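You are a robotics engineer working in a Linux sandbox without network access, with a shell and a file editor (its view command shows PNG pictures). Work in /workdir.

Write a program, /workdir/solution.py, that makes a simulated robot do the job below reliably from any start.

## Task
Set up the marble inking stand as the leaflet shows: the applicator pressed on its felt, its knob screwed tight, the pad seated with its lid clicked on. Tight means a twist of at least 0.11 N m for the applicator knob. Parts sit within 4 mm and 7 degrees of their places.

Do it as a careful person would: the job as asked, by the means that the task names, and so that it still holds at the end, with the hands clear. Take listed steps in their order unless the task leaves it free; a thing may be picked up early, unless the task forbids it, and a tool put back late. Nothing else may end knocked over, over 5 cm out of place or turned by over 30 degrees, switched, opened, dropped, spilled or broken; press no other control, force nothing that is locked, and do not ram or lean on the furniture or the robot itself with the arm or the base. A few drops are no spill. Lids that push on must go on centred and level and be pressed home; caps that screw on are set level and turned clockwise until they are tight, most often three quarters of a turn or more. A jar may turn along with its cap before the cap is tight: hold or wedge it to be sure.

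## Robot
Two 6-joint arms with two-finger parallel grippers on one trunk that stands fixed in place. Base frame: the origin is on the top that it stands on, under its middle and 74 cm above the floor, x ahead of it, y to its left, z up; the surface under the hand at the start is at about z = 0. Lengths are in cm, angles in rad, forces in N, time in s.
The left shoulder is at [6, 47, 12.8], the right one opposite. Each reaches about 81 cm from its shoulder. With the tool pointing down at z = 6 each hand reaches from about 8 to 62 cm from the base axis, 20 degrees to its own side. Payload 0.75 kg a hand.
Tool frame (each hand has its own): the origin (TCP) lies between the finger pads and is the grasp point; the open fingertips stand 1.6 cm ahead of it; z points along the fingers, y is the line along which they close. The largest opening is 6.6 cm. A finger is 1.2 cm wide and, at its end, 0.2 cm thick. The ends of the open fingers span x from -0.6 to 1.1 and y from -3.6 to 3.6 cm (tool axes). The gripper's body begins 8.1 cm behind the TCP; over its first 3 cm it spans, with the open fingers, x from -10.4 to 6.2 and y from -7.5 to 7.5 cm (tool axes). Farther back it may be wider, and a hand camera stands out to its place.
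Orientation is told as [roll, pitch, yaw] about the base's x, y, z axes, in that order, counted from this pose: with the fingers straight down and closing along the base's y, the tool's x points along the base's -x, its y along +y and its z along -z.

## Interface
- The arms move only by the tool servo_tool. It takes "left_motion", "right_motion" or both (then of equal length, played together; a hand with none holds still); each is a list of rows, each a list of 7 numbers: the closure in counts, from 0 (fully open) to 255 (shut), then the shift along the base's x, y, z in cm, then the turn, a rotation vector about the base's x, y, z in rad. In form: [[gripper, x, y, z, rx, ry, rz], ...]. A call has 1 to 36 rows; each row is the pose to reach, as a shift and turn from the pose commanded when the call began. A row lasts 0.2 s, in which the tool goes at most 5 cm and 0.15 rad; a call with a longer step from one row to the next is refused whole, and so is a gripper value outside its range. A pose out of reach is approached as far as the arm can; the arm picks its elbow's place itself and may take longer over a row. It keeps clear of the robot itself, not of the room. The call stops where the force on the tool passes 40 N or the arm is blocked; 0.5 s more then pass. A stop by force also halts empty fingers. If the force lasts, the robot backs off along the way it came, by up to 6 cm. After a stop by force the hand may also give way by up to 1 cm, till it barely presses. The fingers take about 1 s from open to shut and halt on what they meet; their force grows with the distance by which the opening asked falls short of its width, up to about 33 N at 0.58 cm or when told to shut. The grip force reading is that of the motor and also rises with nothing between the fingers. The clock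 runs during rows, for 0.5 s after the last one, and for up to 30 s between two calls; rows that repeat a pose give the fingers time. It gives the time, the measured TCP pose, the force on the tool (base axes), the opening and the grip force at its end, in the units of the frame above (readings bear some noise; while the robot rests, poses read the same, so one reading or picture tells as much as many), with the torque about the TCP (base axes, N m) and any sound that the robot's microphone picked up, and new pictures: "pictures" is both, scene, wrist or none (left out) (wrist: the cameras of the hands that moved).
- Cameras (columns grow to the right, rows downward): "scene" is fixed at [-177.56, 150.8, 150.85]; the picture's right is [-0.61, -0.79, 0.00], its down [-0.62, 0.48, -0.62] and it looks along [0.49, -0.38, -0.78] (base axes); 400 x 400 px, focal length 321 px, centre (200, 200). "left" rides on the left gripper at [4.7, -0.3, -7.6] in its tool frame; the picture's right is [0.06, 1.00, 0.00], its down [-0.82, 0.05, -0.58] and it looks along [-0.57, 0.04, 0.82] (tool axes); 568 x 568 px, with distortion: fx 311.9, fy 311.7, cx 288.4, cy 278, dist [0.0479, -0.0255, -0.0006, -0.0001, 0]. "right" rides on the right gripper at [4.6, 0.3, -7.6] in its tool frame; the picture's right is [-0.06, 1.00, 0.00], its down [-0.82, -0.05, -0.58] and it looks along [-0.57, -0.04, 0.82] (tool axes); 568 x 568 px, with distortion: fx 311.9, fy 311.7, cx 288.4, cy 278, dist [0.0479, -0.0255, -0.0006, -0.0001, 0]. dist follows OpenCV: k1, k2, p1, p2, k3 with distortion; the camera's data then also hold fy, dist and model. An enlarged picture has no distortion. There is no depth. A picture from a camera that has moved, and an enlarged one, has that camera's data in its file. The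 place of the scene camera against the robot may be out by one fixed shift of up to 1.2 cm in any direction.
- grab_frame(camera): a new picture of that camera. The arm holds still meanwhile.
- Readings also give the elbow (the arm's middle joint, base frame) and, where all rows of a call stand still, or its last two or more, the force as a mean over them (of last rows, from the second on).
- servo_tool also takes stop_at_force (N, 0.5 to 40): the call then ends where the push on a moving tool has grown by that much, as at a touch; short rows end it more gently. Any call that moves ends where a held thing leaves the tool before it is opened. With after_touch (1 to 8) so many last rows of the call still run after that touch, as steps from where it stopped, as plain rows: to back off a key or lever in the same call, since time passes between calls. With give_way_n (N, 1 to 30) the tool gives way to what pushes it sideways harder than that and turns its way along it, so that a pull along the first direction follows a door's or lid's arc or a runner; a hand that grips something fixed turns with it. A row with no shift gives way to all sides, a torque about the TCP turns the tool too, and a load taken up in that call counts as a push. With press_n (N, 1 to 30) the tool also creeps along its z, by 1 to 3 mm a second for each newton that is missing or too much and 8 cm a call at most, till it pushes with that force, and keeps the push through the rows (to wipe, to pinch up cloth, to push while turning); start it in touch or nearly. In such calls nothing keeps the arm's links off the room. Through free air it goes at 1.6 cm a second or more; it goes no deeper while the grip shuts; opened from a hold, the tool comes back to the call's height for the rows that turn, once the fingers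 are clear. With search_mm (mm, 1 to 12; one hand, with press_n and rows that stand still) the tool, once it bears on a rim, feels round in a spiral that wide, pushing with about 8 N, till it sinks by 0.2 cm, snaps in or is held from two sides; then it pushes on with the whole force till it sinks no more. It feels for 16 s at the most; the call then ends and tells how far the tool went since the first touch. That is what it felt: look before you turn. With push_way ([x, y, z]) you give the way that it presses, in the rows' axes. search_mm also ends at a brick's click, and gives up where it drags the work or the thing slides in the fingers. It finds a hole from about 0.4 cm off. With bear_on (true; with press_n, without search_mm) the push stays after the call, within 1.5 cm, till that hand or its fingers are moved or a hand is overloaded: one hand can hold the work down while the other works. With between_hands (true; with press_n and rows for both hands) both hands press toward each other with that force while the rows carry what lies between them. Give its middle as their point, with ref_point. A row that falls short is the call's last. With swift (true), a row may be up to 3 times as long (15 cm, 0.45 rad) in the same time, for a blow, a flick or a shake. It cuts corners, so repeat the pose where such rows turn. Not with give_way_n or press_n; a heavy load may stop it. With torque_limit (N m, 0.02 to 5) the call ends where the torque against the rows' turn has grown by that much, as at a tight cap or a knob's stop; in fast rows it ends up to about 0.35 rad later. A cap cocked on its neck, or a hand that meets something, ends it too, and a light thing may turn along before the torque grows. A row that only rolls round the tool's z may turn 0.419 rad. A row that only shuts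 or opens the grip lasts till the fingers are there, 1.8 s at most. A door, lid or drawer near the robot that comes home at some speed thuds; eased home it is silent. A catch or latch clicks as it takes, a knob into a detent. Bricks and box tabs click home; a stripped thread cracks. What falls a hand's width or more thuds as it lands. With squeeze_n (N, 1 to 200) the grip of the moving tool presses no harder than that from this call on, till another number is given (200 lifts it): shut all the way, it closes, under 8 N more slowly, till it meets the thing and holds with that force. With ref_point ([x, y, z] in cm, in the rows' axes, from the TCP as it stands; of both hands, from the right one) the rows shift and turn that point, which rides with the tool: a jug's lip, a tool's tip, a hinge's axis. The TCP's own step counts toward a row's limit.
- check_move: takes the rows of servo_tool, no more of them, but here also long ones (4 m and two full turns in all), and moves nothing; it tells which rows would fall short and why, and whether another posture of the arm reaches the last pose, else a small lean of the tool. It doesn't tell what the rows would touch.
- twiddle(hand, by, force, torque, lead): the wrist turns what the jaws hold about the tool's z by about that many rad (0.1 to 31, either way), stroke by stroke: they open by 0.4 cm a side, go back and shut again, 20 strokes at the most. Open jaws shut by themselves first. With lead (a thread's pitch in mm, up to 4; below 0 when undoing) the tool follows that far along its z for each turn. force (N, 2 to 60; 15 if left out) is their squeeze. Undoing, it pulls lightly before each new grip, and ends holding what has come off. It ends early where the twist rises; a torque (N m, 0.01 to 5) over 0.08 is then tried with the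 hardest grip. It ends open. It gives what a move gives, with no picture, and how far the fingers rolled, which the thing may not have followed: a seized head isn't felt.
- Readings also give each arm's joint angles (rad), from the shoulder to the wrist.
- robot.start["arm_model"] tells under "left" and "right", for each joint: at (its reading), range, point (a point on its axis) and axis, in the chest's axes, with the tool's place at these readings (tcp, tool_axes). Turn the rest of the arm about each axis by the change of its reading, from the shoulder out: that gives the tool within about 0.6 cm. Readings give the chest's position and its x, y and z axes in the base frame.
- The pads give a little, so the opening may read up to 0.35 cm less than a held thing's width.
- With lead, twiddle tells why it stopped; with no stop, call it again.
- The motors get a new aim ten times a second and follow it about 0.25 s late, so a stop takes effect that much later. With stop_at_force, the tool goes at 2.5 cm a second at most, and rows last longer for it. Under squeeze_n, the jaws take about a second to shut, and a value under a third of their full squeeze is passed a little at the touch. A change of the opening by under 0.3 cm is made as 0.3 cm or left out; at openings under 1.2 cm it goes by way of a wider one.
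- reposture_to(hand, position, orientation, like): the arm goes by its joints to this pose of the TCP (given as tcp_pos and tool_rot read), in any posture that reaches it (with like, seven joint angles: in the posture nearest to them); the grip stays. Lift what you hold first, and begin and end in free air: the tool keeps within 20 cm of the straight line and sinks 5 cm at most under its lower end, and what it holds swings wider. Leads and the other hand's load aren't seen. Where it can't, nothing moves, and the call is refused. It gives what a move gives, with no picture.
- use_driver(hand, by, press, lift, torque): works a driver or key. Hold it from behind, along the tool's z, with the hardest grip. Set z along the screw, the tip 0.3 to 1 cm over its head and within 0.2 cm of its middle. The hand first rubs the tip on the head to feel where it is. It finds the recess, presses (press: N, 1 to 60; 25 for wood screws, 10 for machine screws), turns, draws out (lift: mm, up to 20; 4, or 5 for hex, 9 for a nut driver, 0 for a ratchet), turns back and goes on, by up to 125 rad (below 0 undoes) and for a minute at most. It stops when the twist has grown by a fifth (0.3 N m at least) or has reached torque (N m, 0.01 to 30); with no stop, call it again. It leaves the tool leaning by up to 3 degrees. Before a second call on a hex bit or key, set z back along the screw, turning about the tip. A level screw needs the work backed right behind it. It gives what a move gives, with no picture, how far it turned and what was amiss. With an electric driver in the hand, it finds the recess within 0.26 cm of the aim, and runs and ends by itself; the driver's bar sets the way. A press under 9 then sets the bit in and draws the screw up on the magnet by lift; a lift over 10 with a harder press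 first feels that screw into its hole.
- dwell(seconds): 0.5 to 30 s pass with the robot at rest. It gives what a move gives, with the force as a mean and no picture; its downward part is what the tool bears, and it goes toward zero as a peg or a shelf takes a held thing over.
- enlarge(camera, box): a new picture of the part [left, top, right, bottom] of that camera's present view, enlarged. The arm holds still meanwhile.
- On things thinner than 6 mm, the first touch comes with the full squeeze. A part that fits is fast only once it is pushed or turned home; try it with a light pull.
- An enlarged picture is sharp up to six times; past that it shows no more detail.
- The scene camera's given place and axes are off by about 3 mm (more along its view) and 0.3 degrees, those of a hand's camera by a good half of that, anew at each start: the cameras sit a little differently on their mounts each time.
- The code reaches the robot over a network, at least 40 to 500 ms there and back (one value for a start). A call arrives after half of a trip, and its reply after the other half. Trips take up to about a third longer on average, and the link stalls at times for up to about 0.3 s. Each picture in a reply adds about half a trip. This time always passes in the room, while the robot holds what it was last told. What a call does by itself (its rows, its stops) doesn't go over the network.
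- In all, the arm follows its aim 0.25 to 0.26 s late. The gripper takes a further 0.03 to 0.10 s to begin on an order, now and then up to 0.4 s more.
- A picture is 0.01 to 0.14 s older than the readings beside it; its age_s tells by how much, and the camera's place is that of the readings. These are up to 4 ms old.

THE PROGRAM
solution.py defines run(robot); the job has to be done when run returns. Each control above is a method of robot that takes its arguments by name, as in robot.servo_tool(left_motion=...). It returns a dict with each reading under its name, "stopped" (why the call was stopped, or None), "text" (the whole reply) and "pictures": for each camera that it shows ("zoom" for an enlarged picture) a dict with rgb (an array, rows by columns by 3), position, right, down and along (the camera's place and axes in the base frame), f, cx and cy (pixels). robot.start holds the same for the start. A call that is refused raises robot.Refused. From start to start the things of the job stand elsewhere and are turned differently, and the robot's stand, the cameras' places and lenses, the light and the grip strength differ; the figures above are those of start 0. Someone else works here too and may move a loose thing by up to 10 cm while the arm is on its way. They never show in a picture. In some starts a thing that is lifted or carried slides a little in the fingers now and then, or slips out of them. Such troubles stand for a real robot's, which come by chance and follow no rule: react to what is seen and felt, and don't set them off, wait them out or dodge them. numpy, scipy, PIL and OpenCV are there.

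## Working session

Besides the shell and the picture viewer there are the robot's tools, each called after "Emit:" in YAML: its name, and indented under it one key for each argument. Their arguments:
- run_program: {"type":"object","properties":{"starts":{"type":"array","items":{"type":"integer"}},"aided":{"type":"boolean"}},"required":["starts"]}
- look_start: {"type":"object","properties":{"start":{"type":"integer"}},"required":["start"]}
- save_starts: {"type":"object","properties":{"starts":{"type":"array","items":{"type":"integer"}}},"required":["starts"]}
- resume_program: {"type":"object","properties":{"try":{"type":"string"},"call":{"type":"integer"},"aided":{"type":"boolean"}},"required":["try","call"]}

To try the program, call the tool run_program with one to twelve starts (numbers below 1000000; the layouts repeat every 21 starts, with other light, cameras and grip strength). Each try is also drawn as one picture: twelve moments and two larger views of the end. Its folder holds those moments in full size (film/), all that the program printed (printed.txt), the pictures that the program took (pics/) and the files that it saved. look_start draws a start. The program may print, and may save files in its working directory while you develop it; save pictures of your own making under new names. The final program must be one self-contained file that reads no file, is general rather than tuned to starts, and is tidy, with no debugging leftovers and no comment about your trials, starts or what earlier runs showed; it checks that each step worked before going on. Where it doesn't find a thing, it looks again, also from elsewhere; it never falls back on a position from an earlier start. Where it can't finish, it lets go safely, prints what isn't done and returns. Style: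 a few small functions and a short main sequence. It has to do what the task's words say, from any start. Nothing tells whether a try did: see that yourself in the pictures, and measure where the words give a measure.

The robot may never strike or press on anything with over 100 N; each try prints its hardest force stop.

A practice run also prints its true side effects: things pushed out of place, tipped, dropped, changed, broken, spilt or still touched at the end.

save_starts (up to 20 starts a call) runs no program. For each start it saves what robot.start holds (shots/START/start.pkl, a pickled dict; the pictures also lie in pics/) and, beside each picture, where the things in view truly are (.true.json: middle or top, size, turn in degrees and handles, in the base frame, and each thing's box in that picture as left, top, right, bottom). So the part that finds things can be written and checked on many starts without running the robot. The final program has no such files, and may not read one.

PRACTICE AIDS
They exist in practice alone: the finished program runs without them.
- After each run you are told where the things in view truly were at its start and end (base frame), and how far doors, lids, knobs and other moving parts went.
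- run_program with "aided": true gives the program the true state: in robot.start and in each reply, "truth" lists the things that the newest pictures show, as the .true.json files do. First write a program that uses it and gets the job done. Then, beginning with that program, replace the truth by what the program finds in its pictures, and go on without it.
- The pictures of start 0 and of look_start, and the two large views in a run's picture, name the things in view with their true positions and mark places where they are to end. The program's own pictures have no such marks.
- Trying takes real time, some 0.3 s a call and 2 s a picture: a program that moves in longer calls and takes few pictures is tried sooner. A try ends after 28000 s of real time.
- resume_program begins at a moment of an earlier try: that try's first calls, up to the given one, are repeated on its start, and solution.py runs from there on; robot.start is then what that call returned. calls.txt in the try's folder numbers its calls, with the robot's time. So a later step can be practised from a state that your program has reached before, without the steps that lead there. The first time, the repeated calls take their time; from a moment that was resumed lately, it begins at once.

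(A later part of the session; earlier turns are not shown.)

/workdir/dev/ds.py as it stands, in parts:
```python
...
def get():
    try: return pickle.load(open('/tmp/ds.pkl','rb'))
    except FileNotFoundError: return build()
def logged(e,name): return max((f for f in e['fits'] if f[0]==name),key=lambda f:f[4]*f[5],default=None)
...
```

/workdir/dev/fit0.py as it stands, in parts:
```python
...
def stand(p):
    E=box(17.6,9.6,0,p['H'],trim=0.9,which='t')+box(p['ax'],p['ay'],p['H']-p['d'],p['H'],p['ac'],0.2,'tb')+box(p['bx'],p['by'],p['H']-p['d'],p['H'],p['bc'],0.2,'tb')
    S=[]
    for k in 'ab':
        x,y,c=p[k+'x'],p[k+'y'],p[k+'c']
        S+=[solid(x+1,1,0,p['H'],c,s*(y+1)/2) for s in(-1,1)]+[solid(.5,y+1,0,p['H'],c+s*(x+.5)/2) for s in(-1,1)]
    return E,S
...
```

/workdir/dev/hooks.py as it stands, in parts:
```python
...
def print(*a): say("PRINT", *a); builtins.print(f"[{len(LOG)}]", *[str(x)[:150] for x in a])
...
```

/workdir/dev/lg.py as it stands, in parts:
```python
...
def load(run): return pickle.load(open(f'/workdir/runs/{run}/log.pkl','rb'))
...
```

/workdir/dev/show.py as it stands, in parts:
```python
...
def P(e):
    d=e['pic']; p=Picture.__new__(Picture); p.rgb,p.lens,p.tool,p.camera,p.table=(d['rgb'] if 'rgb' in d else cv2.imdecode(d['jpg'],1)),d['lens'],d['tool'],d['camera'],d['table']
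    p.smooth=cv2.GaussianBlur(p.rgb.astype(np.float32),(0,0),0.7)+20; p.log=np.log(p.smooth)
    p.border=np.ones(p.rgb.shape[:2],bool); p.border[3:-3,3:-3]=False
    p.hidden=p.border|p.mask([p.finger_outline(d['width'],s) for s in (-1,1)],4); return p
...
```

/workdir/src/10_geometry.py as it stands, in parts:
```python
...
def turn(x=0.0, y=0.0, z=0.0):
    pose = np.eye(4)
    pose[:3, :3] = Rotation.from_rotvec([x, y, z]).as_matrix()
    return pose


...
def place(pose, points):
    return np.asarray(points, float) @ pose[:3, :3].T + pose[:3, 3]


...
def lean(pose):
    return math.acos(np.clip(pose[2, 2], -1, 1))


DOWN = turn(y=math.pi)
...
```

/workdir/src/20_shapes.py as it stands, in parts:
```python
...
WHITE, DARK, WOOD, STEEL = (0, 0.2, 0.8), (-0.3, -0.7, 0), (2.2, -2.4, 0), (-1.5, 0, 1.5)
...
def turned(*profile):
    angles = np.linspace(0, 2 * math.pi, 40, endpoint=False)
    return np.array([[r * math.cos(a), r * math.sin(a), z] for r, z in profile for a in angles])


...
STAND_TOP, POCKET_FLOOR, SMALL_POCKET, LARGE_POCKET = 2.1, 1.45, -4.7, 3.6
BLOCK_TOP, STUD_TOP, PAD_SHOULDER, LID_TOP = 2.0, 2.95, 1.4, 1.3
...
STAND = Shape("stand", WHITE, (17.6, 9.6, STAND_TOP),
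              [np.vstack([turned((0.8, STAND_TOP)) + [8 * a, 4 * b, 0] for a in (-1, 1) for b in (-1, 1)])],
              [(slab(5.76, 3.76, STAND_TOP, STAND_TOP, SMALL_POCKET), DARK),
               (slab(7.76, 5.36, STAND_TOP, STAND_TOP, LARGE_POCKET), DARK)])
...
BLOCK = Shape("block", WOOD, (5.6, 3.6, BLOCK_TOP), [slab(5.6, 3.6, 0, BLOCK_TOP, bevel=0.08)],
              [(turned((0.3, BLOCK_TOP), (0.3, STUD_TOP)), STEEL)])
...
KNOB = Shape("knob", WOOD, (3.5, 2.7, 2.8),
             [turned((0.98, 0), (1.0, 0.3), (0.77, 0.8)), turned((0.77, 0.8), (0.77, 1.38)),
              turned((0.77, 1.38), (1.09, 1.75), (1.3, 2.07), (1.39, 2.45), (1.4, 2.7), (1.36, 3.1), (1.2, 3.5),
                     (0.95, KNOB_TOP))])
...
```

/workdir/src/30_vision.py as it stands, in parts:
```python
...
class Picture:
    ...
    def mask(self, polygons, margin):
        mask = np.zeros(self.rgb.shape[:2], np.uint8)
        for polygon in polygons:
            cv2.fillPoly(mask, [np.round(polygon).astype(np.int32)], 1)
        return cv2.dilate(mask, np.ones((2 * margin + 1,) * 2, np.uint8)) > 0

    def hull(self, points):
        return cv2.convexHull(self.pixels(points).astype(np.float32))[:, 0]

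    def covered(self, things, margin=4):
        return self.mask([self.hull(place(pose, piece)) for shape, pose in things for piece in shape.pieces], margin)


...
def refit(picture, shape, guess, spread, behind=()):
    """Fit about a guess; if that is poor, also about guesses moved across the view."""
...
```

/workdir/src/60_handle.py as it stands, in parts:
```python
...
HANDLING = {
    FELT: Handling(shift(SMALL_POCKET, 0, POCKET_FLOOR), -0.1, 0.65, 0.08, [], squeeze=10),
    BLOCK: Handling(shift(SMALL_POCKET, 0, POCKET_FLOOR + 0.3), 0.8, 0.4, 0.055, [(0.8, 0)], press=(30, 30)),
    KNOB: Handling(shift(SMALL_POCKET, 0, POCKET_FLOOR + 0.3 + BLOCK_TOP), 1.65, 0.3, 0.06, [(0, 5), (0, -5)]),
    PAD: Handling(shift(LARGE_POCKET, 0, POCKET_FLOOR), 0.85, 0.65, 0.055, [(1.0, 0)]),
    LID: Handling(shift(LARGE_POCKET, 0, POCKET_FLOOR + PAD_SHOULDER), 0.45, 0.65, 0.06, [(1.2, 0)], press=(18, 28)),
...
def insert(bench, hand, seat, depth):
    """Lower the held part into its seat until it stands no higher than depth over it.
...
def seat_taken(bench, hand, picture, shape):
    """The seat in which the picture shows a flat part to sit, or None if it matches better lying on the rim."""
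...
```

View /workdir/runs/040_start4/film.png

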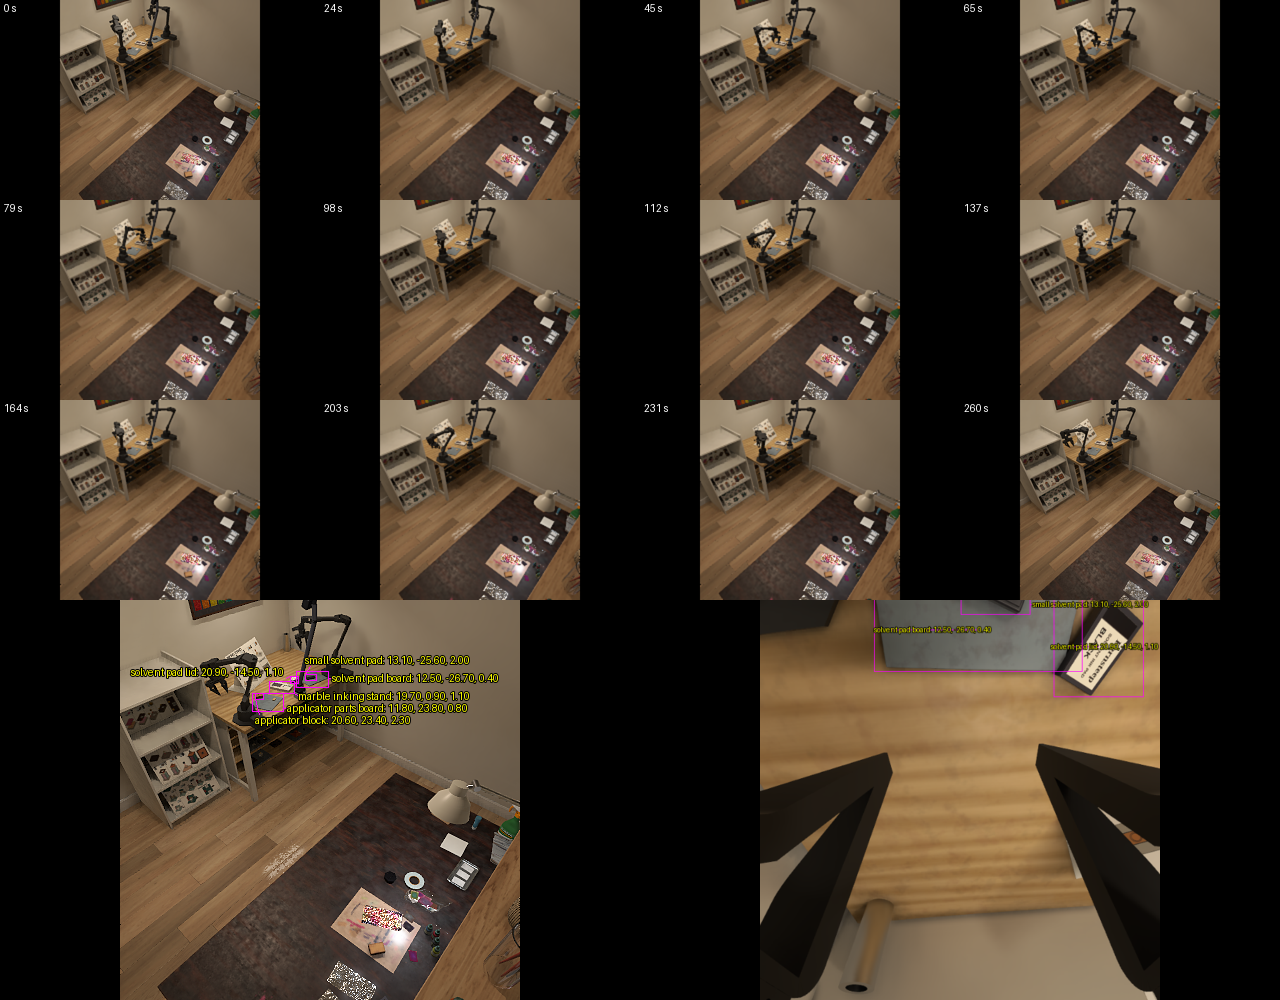

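```bash
cd /workdir; grep -c "REACH" runs/029_*/out.txt runs/031_*/out.txt runs/032_*/out.txt | tr '\n' ' '; echo; grep -h "REACH\|ROOM" runs/029_*/out.txt runs/031_*/out.txt runs/032_start{4,17,19,22,26}/out.txt | cut -c1-120 | awk '{ $1=""; print}' | sort | uniq -c | sort -k3,3n | head -50; echo =====; awk -F'[][]' '$2>=74 && $2<=200' runs/040_start16/out.txt | cut -c1-175 | head -70
```

```text
runs/029_start0/out.txt:0 runs/029_start1/out.txt:0 runs/029_start3/out.txt:0 runs/029_start5/out.txt:0 runs/029_start6/out.txt:3 runs/029_start9/out.txt:0 runs/031_start10/out.txt:0 runs/031_start11/out.txt:0 runs/031_start12/out.txt:0 runs/031_start13/out.txt:0 runs/031_start14/out.txt:0 runs/031_start15/out.txt:0 runs/031_start2/out.txt:0 runs/031_start8/out.txt:0 runs/032_start16/out.txt:3 runs/032_start17/out.txt:0 runs/032_start18/out.txt:0 runs/032_start19/out.txt:0 runs/032_start22/out.txt:0 runs/032_start26/out.txt:0 runs/032_start4/out.txt:0 runs/032_start7/out.txt:1 
      2  ROOM -2.0 wrapped seize
      1  ROOM -1.9 wrapped seize
      1  ROOM -1.7 insert line_up
      1  ROOM -1.6 wrapped seize
      2  ROOM -1.6 insert line_up
      1  ROOM -1.5 insert line_up
      1  ROOM -1.4 insert line_up
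      1  ROOM -1.3 let_go release
      3  ROOM -1.3 insert line_up
      1  ROOM -1.2 insert line_up
      2  ROOM -1.1 insert line_up
      3  ROOM -1.0 insert line_up
      5  ROOM -0.9 insert line_up
     10  ROOM -0.8 insert line_up
      4  ROOM -0.7 insert line_up
      1  ROOM -0.6 insert line_up
      1  ROOM -0.5 insert carry
      1  ROOM -0.4 fit_flat lift
      1  ROOM -0.4 seize pinch
      2  ROOM -0.4 seize ease_off
      1  ROOM -0.3 set_down carry
      1  ROOM -0.3 turn_knob_up set_down
      1  ROOM -0.2 let_go carry
      1  ROOM -0.2 wrapped seize
      1  REACH w 11 (row 11: the arm would meet the robot's body; short by 0.4 cm and 0.0 rad)
      1  REACH w 11 (row 11: the arm would meet the robot's body; short by 0.5 cm and 0.0 rad)
      1  REACH w 2 (row 2: the arm would meet the robot's body; short by 0.3 cm and 0.0 rad)
      1  ROOM 0.0 turn_knob_up set_down
      1  ROOM 0.1 set_down carry
      1  ROOM 0.1 wrapped survey
      1  ROOM 0.2 wrapped seize
=====
[74] PRINT knob: injected: on its head
[78] stand right [21.9 -0.4  0.2  0.   0.   0.7] 1.00/0.91
[80]   locate knob 4 [14.6  2.4  1.7] lean 178 su 0.92/1.00 [([15.0, 2.0, 1.9], 180)]
[80]   LOCATED knob (array([14.6,  2.4,  1.7]), 178) ([15.0, 2.0, 1.9], 180)
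[85]    take knob moved [-2.7  7.5 -3.1  0.5 -1.8 -0. ] su 0.55/1.00 at [-12.6 -12.4  64. ]
[88]    take knob moved [-0.7 -0.8 -0.1 -0.   0.2 -0. ] su 0.46/1.00 at [-13.9  -1.5  29.8]
[90]    take knob moved [ 0.4 -0.8  0.  -0.8 -1.2 -0. ] su 0.46/1.00 at [-11.6   2.6   2.6]
[92]    take knob moved [ 0.1 -0.3  0.2 -0.3 -1.  -0. ] su 0.44/1.00 at [-12.7  -0.    0.6]
[92]   seize knob right lean 44 w 4.79 Fz 4.8 None
[92] PRINT knob: the knob has moved
[98] stand right [22.  -0.6  0.2  0.   0.   0.7] 1.00/0.94
[100]   locate knob 4 [14.6  2.4  2. ] lean 176 su 0.98/1.00 [([15.0, 2.0, 1.9], 180)]
[100]   LOCATED knob (array([14.6,  2.4,  2. ]), 176) ([15.0, 2.0, 1.9], 180)
[105]    take knob moved [-6.   4.2 -1.2  2.5 -2.4  0. ] su 0.60/1.00 at [-10.3  -5.4  59.3]
[108]    take knob moved [ 1.4 -0.4  0.7  0.  -2.2  0. ] su 0.63/1.00 at [-14.9   0.6  29.7]
[110]    take knob moved [-0.5 -0.6  0.   0.9 -2.1 -0. ] su 0.59/1.00 at [-13.6   1.1  -1. ]
[112]   seize knob right lean 43 w 2.62 Fz 1.2 [ 4.7  2.7 28.6]
[114]    hold knob [-0.1  0.3 -0.1 -0.2  4.  -0. ] su 0.69/0.73 w 2.62 tips [ 3.1  0.6 29. ]
[117]    hold knob [1.4 0.4 1.1 0.1 0.5 0. ] su 0.71/0.74 w 2.62 tips [ 1.4  0.3 28. ]
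[119]    miss_of [-65.5  -1.8 -53.2  -0.3   0.3  -1.2] st 1.00/0.51 est [60.3 77.7 47.9] true [65.4 60.8 32.5 12.  84. ] Fz 2.2
[121]    miss_of [-31.3  -2.6 -23.1  -0.7   0.3  -0.2] st 0.97/0.41 est [68.2 45.  17.2] true [72.9 27.8  1.5 13.  84. ] Fz 2.7
[124]    miss_of [-12.4   1.2  -1.6  -0.2   0.2  -0.2] st 0.98/0.31 est [78.  23.4  0.8] true [ 82.2   5.5 -15.5  12.   85. ] Fz 1.2
[135]   locate knob 4 [25.3  2.6  1.5] lean 7 su 0.73/1.00 [([24.8, 2.1, 2.7], 81)]
[135]   locate knob 13 [23.5  3.8  0.2] lean 173 su 0.50/1.00 [([24.8, 2.1, 2.7], 81)]
[135]   locate knob 13 [24.6  2.1  3.4] lean 81 su 0.71/1.00 [([24.8, 2.1, 2.7], 81)]
[135]   LOCATED knob (array([25.3,  2.6,  1.5]), 7) ([24.8, 2.1, 2.7], 81)
[138]   locate block 4 [11.4 13.5  0.8] lean 5 su 0.80/1.00 [([12.4, 14.2, 2.1], 11)]
[138]   LOCATED block (array([11.4, 13.5,  0.8]), 5) ([12.4, 14.2, 2.1], 11)
[142]    take block moved [ 0.8 -1.3 -1.4 -0.5 -1.  -0.2] su 0.80/1.00 at [-1.7  3.2 99.1]
[145]    take block moved [ 0.8 -1.3 -0.6  1.8 -4.8 -0.3] su 0.83/1.00 at [ 1.6  2.  60.6]
[147]    take block moved [-0.1 -1.5 -0.2 -0.3 -0.3  0.2] su 0.89/1.00 at [-0.8  0.1 31.5]
[149]   seize block left lean 9 w 3.5 Fz 5.0 [4.1 0.2 7.9]
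[151]    hold block [ 0.3 -0.2 -0.1 -0.7 -0.7  0.2] su 0.80/0.81 w 3.5 tips [3.9 0.  7.9]
[154]    hold block [-0.6  0.1 -0.2 -0.1  5.5 -0.3] su 0.69/0.80 w 3.5 tips [ 3.7 -0.1  8.5]
[156]    miss_of None st 0.48/0.44 est [ 1.4 -0.2 18.4] true [22.1  2.7 11.5  2.   3. ] Fz 2.3
[156] PRINT block: the stand is not where it was
[166] stand left [21.6 -2.3  0.2 -0.   0.   0.8] 0.97/0.88
[168]   locate block 4 [11.4 13.4  0.9] lean 9 su 0.88/1.00 [([12.5, 14.1, 2.0], 11)]
[168]   LOCATED block (array([11.4, 13.4,  0.9]), 9) ([12.5, 14.1, 2.0], 11)
[172]    take block moved [ 0.3  0.  -2.5  0.2  0.7  0.2] su 0.83/1.00 at [ 1.3  0.4 99. ]
[175]    take block moved [ 0.3 -2.2 -0.5 -0.9 -0.3  0.1] su 0.83/1.00 at [ 1.5  2.9 59.9]
[177]    take block moved [ 0.5 -1.3 -0.7  0.1 -0.1 -0. ] su 0.78/1.00 at [ 3.1  1.9 33.3]
[179]    take block moved [-0.  -0.4  0.  -0.5  0.   0.2] su 0.81/1.00 at [ 1.2 -0.6 31.5]
[181]   seize block left lean 4 w 3.5 Fz 2.5 [ 4.9 -0.5  5.7]
[183]    hold block [ 0.3 -0.1 -0.5 -0.4  0.5  0.1] su 0.76/0.82 w 3.5 tips [4.6 0.1 6.2]
[188]    miss_of [ 0.4  2.2 -3.1 -0.6  1.   0.3] st 0.87/0.43 est [-0.4 -2.2 18.4] true [-1.8 -1.  18.5  0.   1. ] Fz 1.7
[190]    miss_of [ 0.5 -0.2  2.1  0.  -0.1 -0.3] st 0.87/0.45 est [-0.5  0.2  8.6] true [-1.2  1.1  8.5 -1.   0. ] Fz 3.4
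[192]    miss_of [-0.2 -0.5  0.3  0.   0.   0. ] st 0.87/0.47 est [0.2 0.5 6.8] true [-1.2  1.1  6.5  0.   0. ] Fz 1.6
[194]    miss_of [ 0.1 -0.1 -0.7  0.1 -0.   0.1] st 0.79/0.39 est [-0.1  0.1 -0.7] true [-1.2  1.1 -0.5  0.   0. ] Fz 5.7
[195]   press [-2.7, 12.1, 32.3] 
```

```bash
cd /workdir; awk -F'[][]' '$2>=195 && $2<=720' runs/040_start16/out.txt | grep -v "take \|stroke" | cut -c1-165 | head -70; grep stroke runs/040_start16/out.txt | awk 'NR%4==1' | cut -c1-100; python3 dev/show.py 040_start16 85 90 135 154 156 166 size=430
```

```text
[195]   press [-2.7, 12.1, 32.3] 
[209] INSPECT block True [-0.2 -0.8 -0.6] tilt 1.4 su 0.90/1.00 true [-0.5 -0.6 -0.5  0.   0. ]
[214]   locate knob 4 [24.6  3.1  2.1] lean 86 su 0.78/1.00 [([24.8, 2.5, 2.7], 80)]
[214]   LOCATED knob (array([24.6,  3.1,  2.1]), 86) ([24.8, 2.5, 2.7], 80)
[232]   seize knob right lean 14 w 3.72 Fz 6.1 [-3.8 -0.2 23.8]
[234]    hold knob [ 0.   1.  -0.8  3.1  1.  -0. ] su 0.83/0.72 w 3.72 tips [-4.1 -0.1 19.7]
[236]    hold knob [-2.   0.3 -1.1  3.2  1.7  0. ] su 0.90/0.72 w 3.72 tips [-2.6  0.7 20. ]
[238]    miss_of [-62.9   5.4   0.2  -3.1  -1.7   1.1] st 0.96/0.61 est [110.6  -5.4  51.2] true [ 90.9  -6.8  35.5 -85.   89. ] Fz 1.0
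[240]    miss_of [-37.4   0.9   0.9   0.2  -0.3   0.9] st 0.99/0.43 est [107.2  -0.9  26. ] true [ 86.8  -0.8   9.5 -86.   91. ] Fz 0.2
[241]    hold knob [ 0.3  1.9 -1.1  3.2  2.4 -0. ] su 0.77/0.73 w 3.72 tips [-3.7 -0.1 20. ]
[243]    miss_of [-18.    0.4   1.4   0.2   0.5   0.3] st 0.98/0.40 est [104.5  -0.4   6.7] true [ 84.6  -0.3  -8.5 -86.   91. ] Fz 0.4
[249]   locate knob 4 [24.8  2.2  3. ] lean 86 su 0.84/1.00 [([25.2, 2.0, 2.7], 78)]
[249]   LOCATED knob (array([24.8,  2.2,  3. ]), 86) ([25.2, 2.0, 2.7], 78)
[261]   seize knob right lean 22 w 2.58 Fz 2.7 [ 3.3 -1.2 21.4]
[263]    hold knob [ 1.2 -1.  -1.5 -0.4  0.7 -0. ] su 0.70/0.72 w 2.58 tips [ 1.9  0.8 23. ]
[266]    hold knob [-0.3 -1.4  0.5 -1.1  1.7 -0. ] su 0.67/0.71 w 2.58 tips [ 1.5  1.  22.6]
[268]    miss_of [-56.6   2.5  52.1  -1.2   0.   -1.8] st 0.99/0.46 est [56.9 50.3 29.1] true [ 55.9  52.6  30.5 -28.    3. ] Fz 1.5
[270]    miss_of [-28.5   2.1  29.5   0.2   0.4  -0. ] st 0.98/0.40 est [70.6 25.7  6.5] true [ 69.4  28.2   7.5 -26.    2. ] Fz 2.1
[271]    hold knob [-0.2 -1.3 -0.  -1.1  0.3 -0. ] su 0.74/0.72 w 2.58 tips [ 1.6  0.9 22.6]
[273]    miss_of [-1.   0.3 10.9 -0.2 -0.   0. ] st 0.99/0.36 est [ 82.7   1.  -12.1] true [ 81.5   3.7 -11.5 -26.    2. ] Fz 2.2
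[280]   locate knob 4 [24.5  2.5  2.7] lean 2 su 0.83/1.00 [([24.7, 1.8, 3.3], 0)]
[280]   LOCATED knob (array([24.5,  2.5,  2.7]), 2) ([24.7, 1.8, 3.3], 0)
[291]   seize knob right lean 3 w 2.62 Fz 8.9 [-1.1  4.4 15.3]
[293]    hold knob [ 0.5  0.1  1.  -1.  -0.9  0. ] su 0.82/0.63 w 2.62 tips [-0.2  4.  14.4]
[299]    miss_of [ 0.3 -2.1 -5.2  0.2 -0.5  1.4] st 1.00/0.22 est [-2.  -0.7 21.8] true [-3.3 -0.9 21.5 77.   1. ] Fz 2.3
[301]    miss_of [-0.6  0.5  0.8 -0.1  0.   0.2] st 1.00/0.21 est [ 0.3  0.7 12.8] true [-0.6  0.8 12.5 76.   1. ] Fz 2.6
[304]    miss_of [-1.1  1.5 -0.5  0.4  0.2 -0.3] st 1.00/0.21 est [1.2 1.5 6. ] true [ 0.8  0.9  6.5 76.   0. ] Fz 10.2
[306] JAMMED
[308]    hold knob [ 1.6 -1.  -3.3  4.  -4.4  0. ] su 0.69/0.63 w 2.62 tips [-0.3  5.8 16.8]
[310]    miss_of [ 1.8 -0.9  0.6  0.2  0.1 -0.3] st 1.00/0.22 est [-0.5 -1.9 27.6] true [ 1.  -1.9 31.5 76.   5. ] Fz 2.4
[312]    miss_of [-0.  -0.  -0.6 -0.1  0.2 -0.3] st 1.00/0.20 est [-0.   0.  11.4] true [ 1.5  0.3 14.5 76.   5. ] Fz 3.5
[315]    miss_of [-3.8  1.8  2.2  0.5  0.5 -0.2] st 1.00/0.20 est [0.9 4.1 8.7] true [ 2.7  3.2 13.5 77.   0. ] Fz 12.6
[317]    hold knob [-0.3  1.3  1.6  1.6 -0.8  0. ] su 0.47/0.64 w 2.62 tips [ 0.5  5.  15.1]
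[319]    miss_of [-0.6 -1.6 -0.7 -0.4  0.1 -0. ] st 1.00/0.20 est [-1.7  0.3 26.3] true [-0.5 -0.6 29.5 78.   4. ] Fz 1.8
[321]    miss_of [-0.9  1.4  0.5 -0.2  0.1  0. ] st 1.00/0.20 est [ 1.1  1.2 12.5] true [ 3.   0.4 15.5 78.   4. ] Fz 2.4
[323]    miss_of [-0.6  0.9  0.3  0.   0.2  0. ] st 1.00/0.20 est [ 0.8  0.7 12.3] true [ 2.3 -0.4 14.5 78.   4. ] Fz 3.3
[325]    miss_of [ 0.3 -0.7  0.4 -0.1  0.   0.1] st 1.00/0.19 est [-0.6 -0.4 12.4] true [ 0.9 -0.5 15.5 78.   4. ] Fz 1.1
[328]    miss_of [ 1.2  2.2  3.   0.7  0.  -0.5] st 1.00/0.20 est [ 2.4 -0.7  9.5] true [ 3.1 -1.  13.5 78.   0. ] Fz 13.0
[330]    hold knob [ 1.4  1.   1.4  1.9 -3.2  0. ] su 0.70/0.65 w 2.62 tips [-0.6  4.4 13.6]
[332]    miss_of [ 0.2 -1.1 -0.2  0.1 -0.1 -0.1] st 1.00/0.19 est [-1.  -0.4 26.8] true [-0.5 -0.6 29.5 79.   3. ] Fz 1.8
[334]    miss_of [-1.6 -0.2  0.3 -0.3  0.2  0.1] st 1.00/0.18 est [-0.5  1.5 12.3] true [ 0.   1.6 14.5 79.   4. ] Fz 4.9
[336]    miss_of [-0.   0.6  0.4 -0.1  0.2 -0.1] st 1.00/0.18 est [ 0.6  0.2 12.4] true [ 1.5  0.3 14.5 79.   4. ] Fz 3.3
[339]    miss_of [-1.   2.8  0.9  0.6  0.4 -0.2] st 1.00/0.19 est [2.5 1.6 7.4] true [ 3.6  1.2 13.5 81.   0. ] Fz 10.6
[388]   HEARD None STOP stopped in row 29 (right hand): the torque grew by the amount asked; the commanded pose is now the measured one
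[392]    twist -0.015 q7 0.95
[397]    twist 0.02 q7 0.98
[402]    twist 0.01 q7 1.02
[407]    twist 0.036 q7 1.05
[412]    twist 0.079 q7 1.1
[417]    twist 0.043 q7 1.14
[422]    twist 0.057 q7 1.17
[427]    twist 0.035 q7 1.22
[432]    twist 0.061 q7 1.26
[437]    twist 0.041 q7 1.3
[442]    twist -0.01 q7 1.34
[447]    twist 0.012 q7 1.39
[452]    twist 0.031 q7 1.43
[457]    twist 0.02 q7 1.46
[465]   HEARD None STOP stopped in row 22 (right hand): the torque grew by the amount asked; the commanded pose is now the measured one
[469]    twist -0.013 q7 0.1
[474]    twist 0.024 q7 0.14
[479]    twist 0.032 q7 0.18
[484]    twist 0.036 q7 0.22
[489]    twist 0.009 q7 0.26
[494]    twist 0.01 q7 0.31
[499]    twist 0.052 q7 0.34
[504]    twist 0.019 q7 0.39
[509]    twist 0.003 q7 0.42
[514]    twist -0.007 q7 0.47
[519]    twist 0.002 q7 0.51
[340]    stroke 15 Mz 0.03 Fz 5.6 w 2.36 at [ 1.7  1.3 35.3]
[364]    stroke 36 Mz 0.04 Fz 7.9 w 2.66 at [ 0.1  0.  38.5]
[388]    stroke 36 Mz -0.05 Fz 0.5 w 2.47 at [-0.8  0.  32.1]
[623]    stroke 36 Mz -0.04 Fz -1.4 w 2.62 at [ 1.8 -0.5 37.4]
```

View /tmp/m.png

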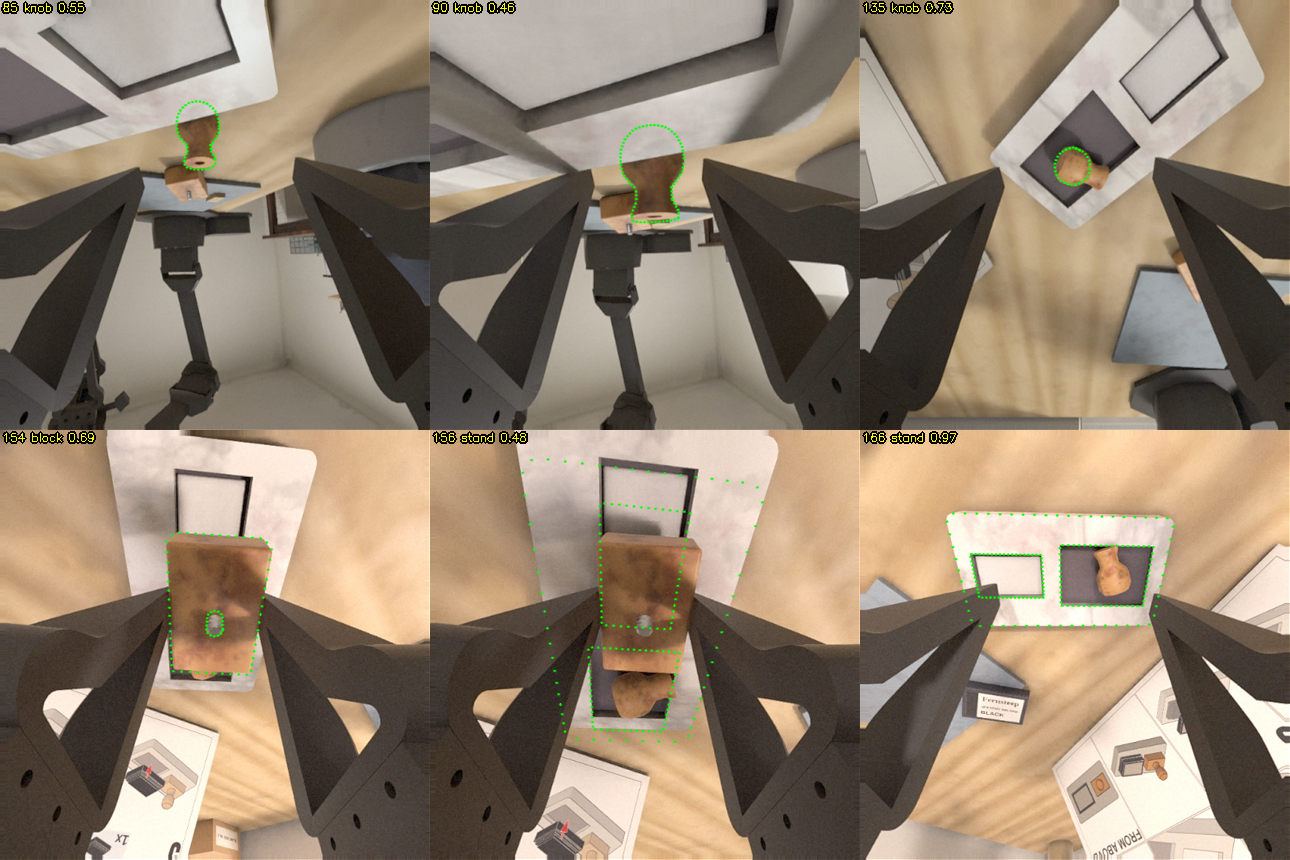

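```bash
cd /workdir; python3 dev/ds.py >/dev/null; cat > /tmp/t4.py <<'E'
import sys; sys.path.insert(0,'/workdir/dev')
from ds import *
import types, collections
D=get(); last={}
def stud(p,stand):
    pose=stand@HANDLING[BLOCK].seat
    m=p.mask([p.hull(place(pose,turned((0.6,BLOCK_TOP+.2),(0.6,STUD_TOP+.1))))],0)&~p.hidden
    if m.sum()<20: return np.nan
    l=(p.log[m]-p.table)@STEEL; return np.percentile(l,90)-np.percentile(l,30), np.percentile(l,90)
R=[]
for e in D:
    if e['run'][:3]<'029': continue
    s=logged(e,'stand')
    if s is not None and s[4]>.6: last[e['run']]=s[3]
    T=e['truth']
    if e['run'] not in last or 'block' not in T or 'stand' not in T: continue
    aside=e['by']=='check_hold' and e['load']=='knob' and lean(e['held']@DOWN)<.25 and logged(e,'knob')[2][0]<.25
    view=e['by']=='look_over' and s is not None
    if not(aside or e['by']=='screw' or view): continue
    st=T['stand']; rel=lambda t:turn(z=-math.radians(st['yaw']))[:3,:3]@(np.array(t['centre'])-[*st['centre'][:2],0])
    b=rel(T['block'])-[SMALL_POCKET,0,3.25]; seated=abs(b).max()<.25
    if view and not seated: continue
    k='knob' in T and np.linalg.norm(rel(T['knob'])-[SMALL_POCKET,0,6])<.9
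    p=P(e); stand=last[e['run']]
    if aside:
        f=refit(p,STAND,stand,np.array([1,1,1,.04,.04,.06])*.5,[(BLOCK,stand@HANDLING[BLOCK].seat),(KNOB,p.tool@e['held'])]); stand=f.pose
        p.hidden=p.hidden|p.covered([(KNOB,p.tool@e['held'])])
    hand=types.SimpleNamespace(stand=stand); bench=types.SimpleNamespace(seated={})
    ok=seat_taken(bench,hand,p,BLOCK) is not None
    R.append((e['run'],e['n'],'aside' if aside else e['by'],seated,ok,k,stud(p,stand)))
print(collections.Counter((r[2],'true',bool(r[3]),'said',r[4]) for r in R))
print([r[:4] for r in R if r[3]!=r[4]])
for kind in ('aside','screw','look_over'):
  for k in (False,True):
    A=np.array([r[6] for r in R if r[2]==kind and r[3] and r[5]==k and r[6] is not np.nan])
    if len(A): print(kind,'knob on',k,len(A),np.percentile(A,[0,5,50,95,100],axis=0).T)
O=pickle.load(open('/tmp/t1.pkl','rb'))
print('up-lie | up  ',np.sort([o[4]-o[3] for o in O if o[2]<45])[:8]); print('up-lie | lying',np.sort([o[4]-o[3] for o in O if 45<o[2]<135 and o[4]>0])[::-1][:12])
E
time python3 /tmp/t4.py
```

```text
Counter({('look_over', 'true', True, 'said', True): 74, ('aside', 'true', True, 'said', True): 50, ('aside', 'true', False, 'said', False): 14, ('aside', 'true', True, 'said', False): 9, ('aside', 'true', False, 'said', True): 1, ('screw', 'true', True, 'said', True): 1, ('screw', 'true', False, 'said', True): 1})
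[('029_start3', 174, 'aside', np.True_), ('029_start5', 173, 'aside', np.True_), ('029_start6', 145, 'aside', np.True_), ('031_start14', 170, 'aside', np.True_), ('032_start18', 478, 'aside', np.False_), ('032_start26', 259, 'aside', np.True_), ('032_start4', 214, 'aside', np.True_), ('032_start4', 286, 'aside', np.True_), ('040_start16', 739, 'screw', np.False_), ('040_start5', 233, 'aside', np.True_), ('040_start7', 226, 'aside', np.True_)]
aside knob on False 51 [[ 0.04  0.57  0.73  1.    1.01]
 [-0.43  0.39  0.5   0.6   0.62]]
screw knob on True 1 [[ 0.39  0.39  0.39  0.39  0.39]
 [-0.24 -0.24 -0.24 -0.24 -0.24]]
look_over knob on False 30 [[ 0.12  0.3   0.7   0.86  0.9 ]
 [-0.25  0.09  0.49  0.57  0.58]]
look_over knob on True 44 [[ 0.12  0.14  0.28  0.55  0.58]
 [-0.66 -0.63 -0.3   0.    0.04]]
up-lie | up   [0.21 0.23 0.23 0.23 0.23 0.25 0.26 0.26]
up-lie | lying [ 0.06  0.04  0.02  0.01 -0.04 -0.04 -0.05 -0.07 -0.07 -0.08 -0.09 -0.1 ]
real	0m21.692s
user	0m42.067s
sys	0m0.232s
```

```bash
cd /workdir; cat >> /tmp/t4.py <<'E'
for r in R:
    if r[2]=='look_over' and r[6] is not np.nan and ((not r[5] and r[6][1]<0.35) or (r[5] and r[6][1]>-0.03)): print(r[0],r[1],r[5],np.array(r[6]))
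print('nan',[(r[0],r[1]) for r in R if r[2]=='look_over' and r[6] is np.nan])
E
python3 /tmp/t4.py | tail -12; awk -F'[][]' '$2>=330 && $2<=560' runs/040_start18/out.txt | grep -v "take \|twist" | cut -c1-165 | head -60
```

```text
 [-0.25  0.09  0.49  0.57  0.58]]
look_over knob on True 44 [[ 0.12  0.14  0.28  0.55  0.58]
 [-0.66 -0.63 -0.3   0.    0.04]]
up-lie | up   [0.21 0.23 0.23 0.23 0.23 0.25 0.26 0.26]
up-lie | lying [ 0.06  0.04  0.02  0.01 -0.04 -0.04 -0.05 -0.07 -0.07 -0.08 -0.09 -0.1 ]
032_start16 416 False [ 0.12 -0.25]
032_start16 435 False [ 0.19 -0.18]
032_start26 388 True [0.58 0.04]
032_start26 444 True [0.57 0.03]
032_start26 470 True [0.56 0.01]
032_start26 505 True [ 0.52 -0.02]
nan []
[333]    stroke 36 Mz 0.1 Fz 3.1 w 2.46 at [-1.2  0.4 35.5]
[339]    stroke 36 Mz 0.04 Fz 6.3 w 2.48 at [-0.3  0.8 35. ]
[345]    stroke 36 Mz 0.06 Fz 5.1 w 2.42 at [ 0.5 -0.4 32. ]
[351]    stroke 36 Mz 0.01 Fz 3.7 w 2.42 at [ 0.  -0.2 32.7]
[357]    stroke 36 Mz 0.02 Fz 8.5 w 2.43 at [-2.9  1.9 32.5]
[363]    stroke 36 Mz 0.07 Fz 6.3 w 2.4 at [ 1.5 -0.9 32.5]
[369]    stroke 36 Mz 0.04 Fz 4.9 w 2.43 at [-1.1  1.  30.5]
[375]   HEARD None STOP stopped in row 18 (right hand): the torque grew by the amount asked; the commanded pose is now the measured one
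[375]    stroke 36 Mz -0.02 Fz -0.7 w 2.5 at [-1.  -4.1 33.7]
[446] PRINT knob: the knob does not get tight
[451] stand right [18.7  0.2  0.2  0.  -0.   0.7] 0.82/0.95
[451] INSPECT block False [-14.8  -2.5   7.7] tilt 2.8 su 0.77/0.66 true [-15.2  -2.9   5.5  11.    7. ]
[451] INSPECT block False [-15.4  -2.3   5.6] tilt 3.6 su 0.82/0.80 true [-15.2  -2.9   5.5  11.    7. ]
[453]   locate block 4 [14.  -4.1  2.8] lean 7 su 0.74/1.00 [([14.3, -4.3, 3.8], 7)]
[453]   locate block 13 [13.8 -4.6  3. ] lean 24 su 0.62/1.00 [([14.3, -4.3, 3.8], 7)]
[453]   locate block 13 [14.  -4.2  2.6] lean 6 su 0.73/1.00 [([14.3, -4.3, 3.8], 7)]
[453]   LOCATED block (array([14. , -4.1,  2.8]), 7) ([14.3, -4.3, 3.8], 7)
[464]   seize block right lean 11 w 3.5 Fz 8.3 [-3.3 -0.3  7.9]
[466]    hold block [ 0.4 -0.2  0.7  0.  -1.1 -0.2] su 0.86/0.70 w 3.5 tips [-3.6  0.2  7.3]
[467]   HEARD None STOP stopped in row 5 (right hand): the held thing left the tool; the commanded pose is now the measured one
[467] PRINT knob: the right arm was stopped: stopped in row 5 (right hand): the held thing left the tool; the commanded pose is now the measured one
[472] stand right [18.7  0.3  0.2  0.  -0.   0.7] 1.00/0.94
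[472] INSPECT block False [ 0.6 -0.3  0.4] tilt 0.3 su 0.67/0.61 true [-85.5  -0.1 -14.5 -11.    0. ]
[474]   locate block 4 [ 8.6 -8.6  0.7] lean 4 su 0.86/1.00 [([8.8, -8.7, 1.8], 0)]
[477]   locate block 4 [ 8.7 -8.4  0.9] lean 5 su 0.96/1.00 [([8.8, -8.7, 1.8], 0)]
[477]   LOCATED block (array([ 8.7, -8.4,  0.9]), 5) ([8.8, -8.7, 1.8], 0)
[494]   seize block right lean 21 w 3.5 Fz 6.9 [-4.8 -8.1  6.5]
[496]    hold block [-0.2  0.   3.3 -0.2  1.6 -0.3] su 0.97/1.00 w 3.5 tips [-4.6 -0.1  3. ]
[501]    miss_of [-0.6  0.5 -1.2 -0.4  0.2  0.4] st 0.97/0.45 est [-0.6  0.5 20.3] true [-0.5  0.2 18.5  1.   4. ] Fz 1.3
[503]    miss_of [ 0.9  0.9  0.9 -0.2  0.1 -0.1] st 0.97/0.47 est [0.9 0.9 7.4] true [0.9 0.3 5.5 0.  4. ] Fz 1.9
[505]    miss_of [ 0.5  0.5  0.   0.1 -0.   0. ] st 0.97/0.47 est [0.5 0.5 6.5] true [ 0.2 -0.4  4.5  0.   4. ] Fz 5.1
[507]    miss_of [ 1.2  0.7  4.1  0.4 -0.3 -0.1] st 0.94/0.47 est [1.2 0.7 4.1] true [0.9 0.3 2.5 0.  8. ] Fz 15.8
[509]    hold block [ 1.1  0.  -1.9 -0.  -0.6 -0.1] su 1.00/1.00 w 3.5 tips [-5.6 -0.   5.6]
[511]    miss_of [-0.1  0.1 -1.4 -0.1 -0.5  0.2] st 0.98/0.46 est [-0.1  0.1 20.1] true [-1.2 -0.5 17.5  1.   6. ] Fz 2.3
[513]    miss_of [ 0.4 -0.5 -0.2 -0.1  0.   0.1] st 0.97/0.47 est [ 0.4 -0.5  6.3] true [-0.4 -1.2  3.5  1.   6. ] Fz 2.4
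[515]    miss_of [ 0.9 -0.3  5.5  0.1 -0.   0.1] st 0.97/0.47 est [ 0.9 -0.3  5.5] true [ 0.2 -0.4  2.5  1.   8. ] Fz 13.8
[519]    miss_of [ 1.2  1.2 -0.5  0.1 -0.  -0.1] st 0.98/0.45 est [ 1.2  1.2 21. ] true [ 0.1  1.  17.5  0.   8. ] Fz 1.3
[521]    miss_of [-0.1  0.4  0.7  0.2  0.1 -0.1] st 0.97/0.47 est [-0.1  0.4  7.2] true [-0.5  0.2  3.5  0.   8. ] Fz 1.3
[523]    miss_of [-0.1  0.4  5.8  0.3  0.1 -0.1] st 0.97/0.46 est [-0.1  0.4  5.8] true [-0.5  0.2  2.5  0.   8. ] Fz 14.4
[527]    miss_of [-0.2  0.3 -1.3 -0.1 -0.2  0.4] st 0.97/0.45 est [-0.2  0.3 20.2] true [-1.2 -0.5 17.5  1.   8. ] Fz 2.2
[529]    miss_of [ 0.9  0.3 -0.5 -0.2  0.1  0.2] st 0.97/0.47 est [0.9 0.3 6. ] true [ 0.2 -0.4  2.5  1.   8. ] Fz 4.6
[531]    miss_of [ 0.4  0.2  0.9 -0.  -0.1  0.3] st 0.97/0.47 est [0.4 0.2 7.4] true [-0.5  0.2  4.5  1.   8. ] Fz 0.9
[533]    miss_of [ 0.2  0.1  5.8  0.4 -0.   0.2] st 0.97/0.47 est [0.2 0.1 5.8] true [-1.2 -0.5  2.5  1.   8. ] Fz 15.8
[537]    miss_of [-0.3 -0.1 -0.2  0.2 -0.1  0.1] st 0.98/0.45 est [-0.3 -0.1 21.3] true [-1.2 -0.5 18.5  1.   8. ] Fz 1.5
[539]    miss_of [ 1.5 -0.4 -0.4 -0.2 -0.1 -0.1] st 0.97/0.47 est [ 1.5 -0.4  6.1] true [ 1.  -1.1  2.5  0.   8. ] Fz 1.5
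[541]    miss_of [-0.4  0.5 -0.2 -0.2 -0.1  0.1] st 0.97/0.47 est [-0.4  0.5  6.3] true [-1.9  0.1  3.5  1.   8. ] Fz 4.0
[543]    miss_of [-0.3  0.5  5.9  0.1 -0.1  0.2] st 0.97/0.47 est [-0.3  0.5  5.9] true [-1.2 -0.5  2.5  1.   8. ] Fz 16.7
[547]    miss_of [ 0.5  1.2 -0.4  0.  -0.   0.1] st 0.97/0.45 est [ 0.5  1.2 21.1] true [ 0.1  1.  18.5  1.   8. ] Fz 2.5
[549]    miss_of [-0.4 -0.2 -0.2 -0.  -0.   0.1] st 0.97/0.47 est [-0.4 -0.2  6.3] true [-1.2 -0.5  3.5  1.   8. ] Fz 1.9
[551]    miss_of [-0.5 -0.2  6.   0.1  0.   0.1] st 0.97/0.47 est [-0.5 -0.2  6. ] true [-1.2 -0.5  2.5  1.   8. ] Fz 17.0
[551] PRINT knob: the block would not go in
```

```bash
cd /workdir; python3 dev/show.py 032_start16 416 435 size=430; cp /tmp/m.png /tmp/m7.png;  python3 dev/show.py 040_start18 466 496 499 509 size=325 cols=4; python3 -c "
import cv2,numpy as np
a,b=cv2.imread('/tmp/m7.png'),cv2.imread('/tmp/m.png'); w=max(a.shape[1],b.shape[1]); p=lambda x:np.pad(x,((0,0),(0,w-x.shape[1]),(0,0))); cv2.imwrite('/tmp/m.png',np.vstack([p(a),p(b)]))"
```

```text
(no output)
```

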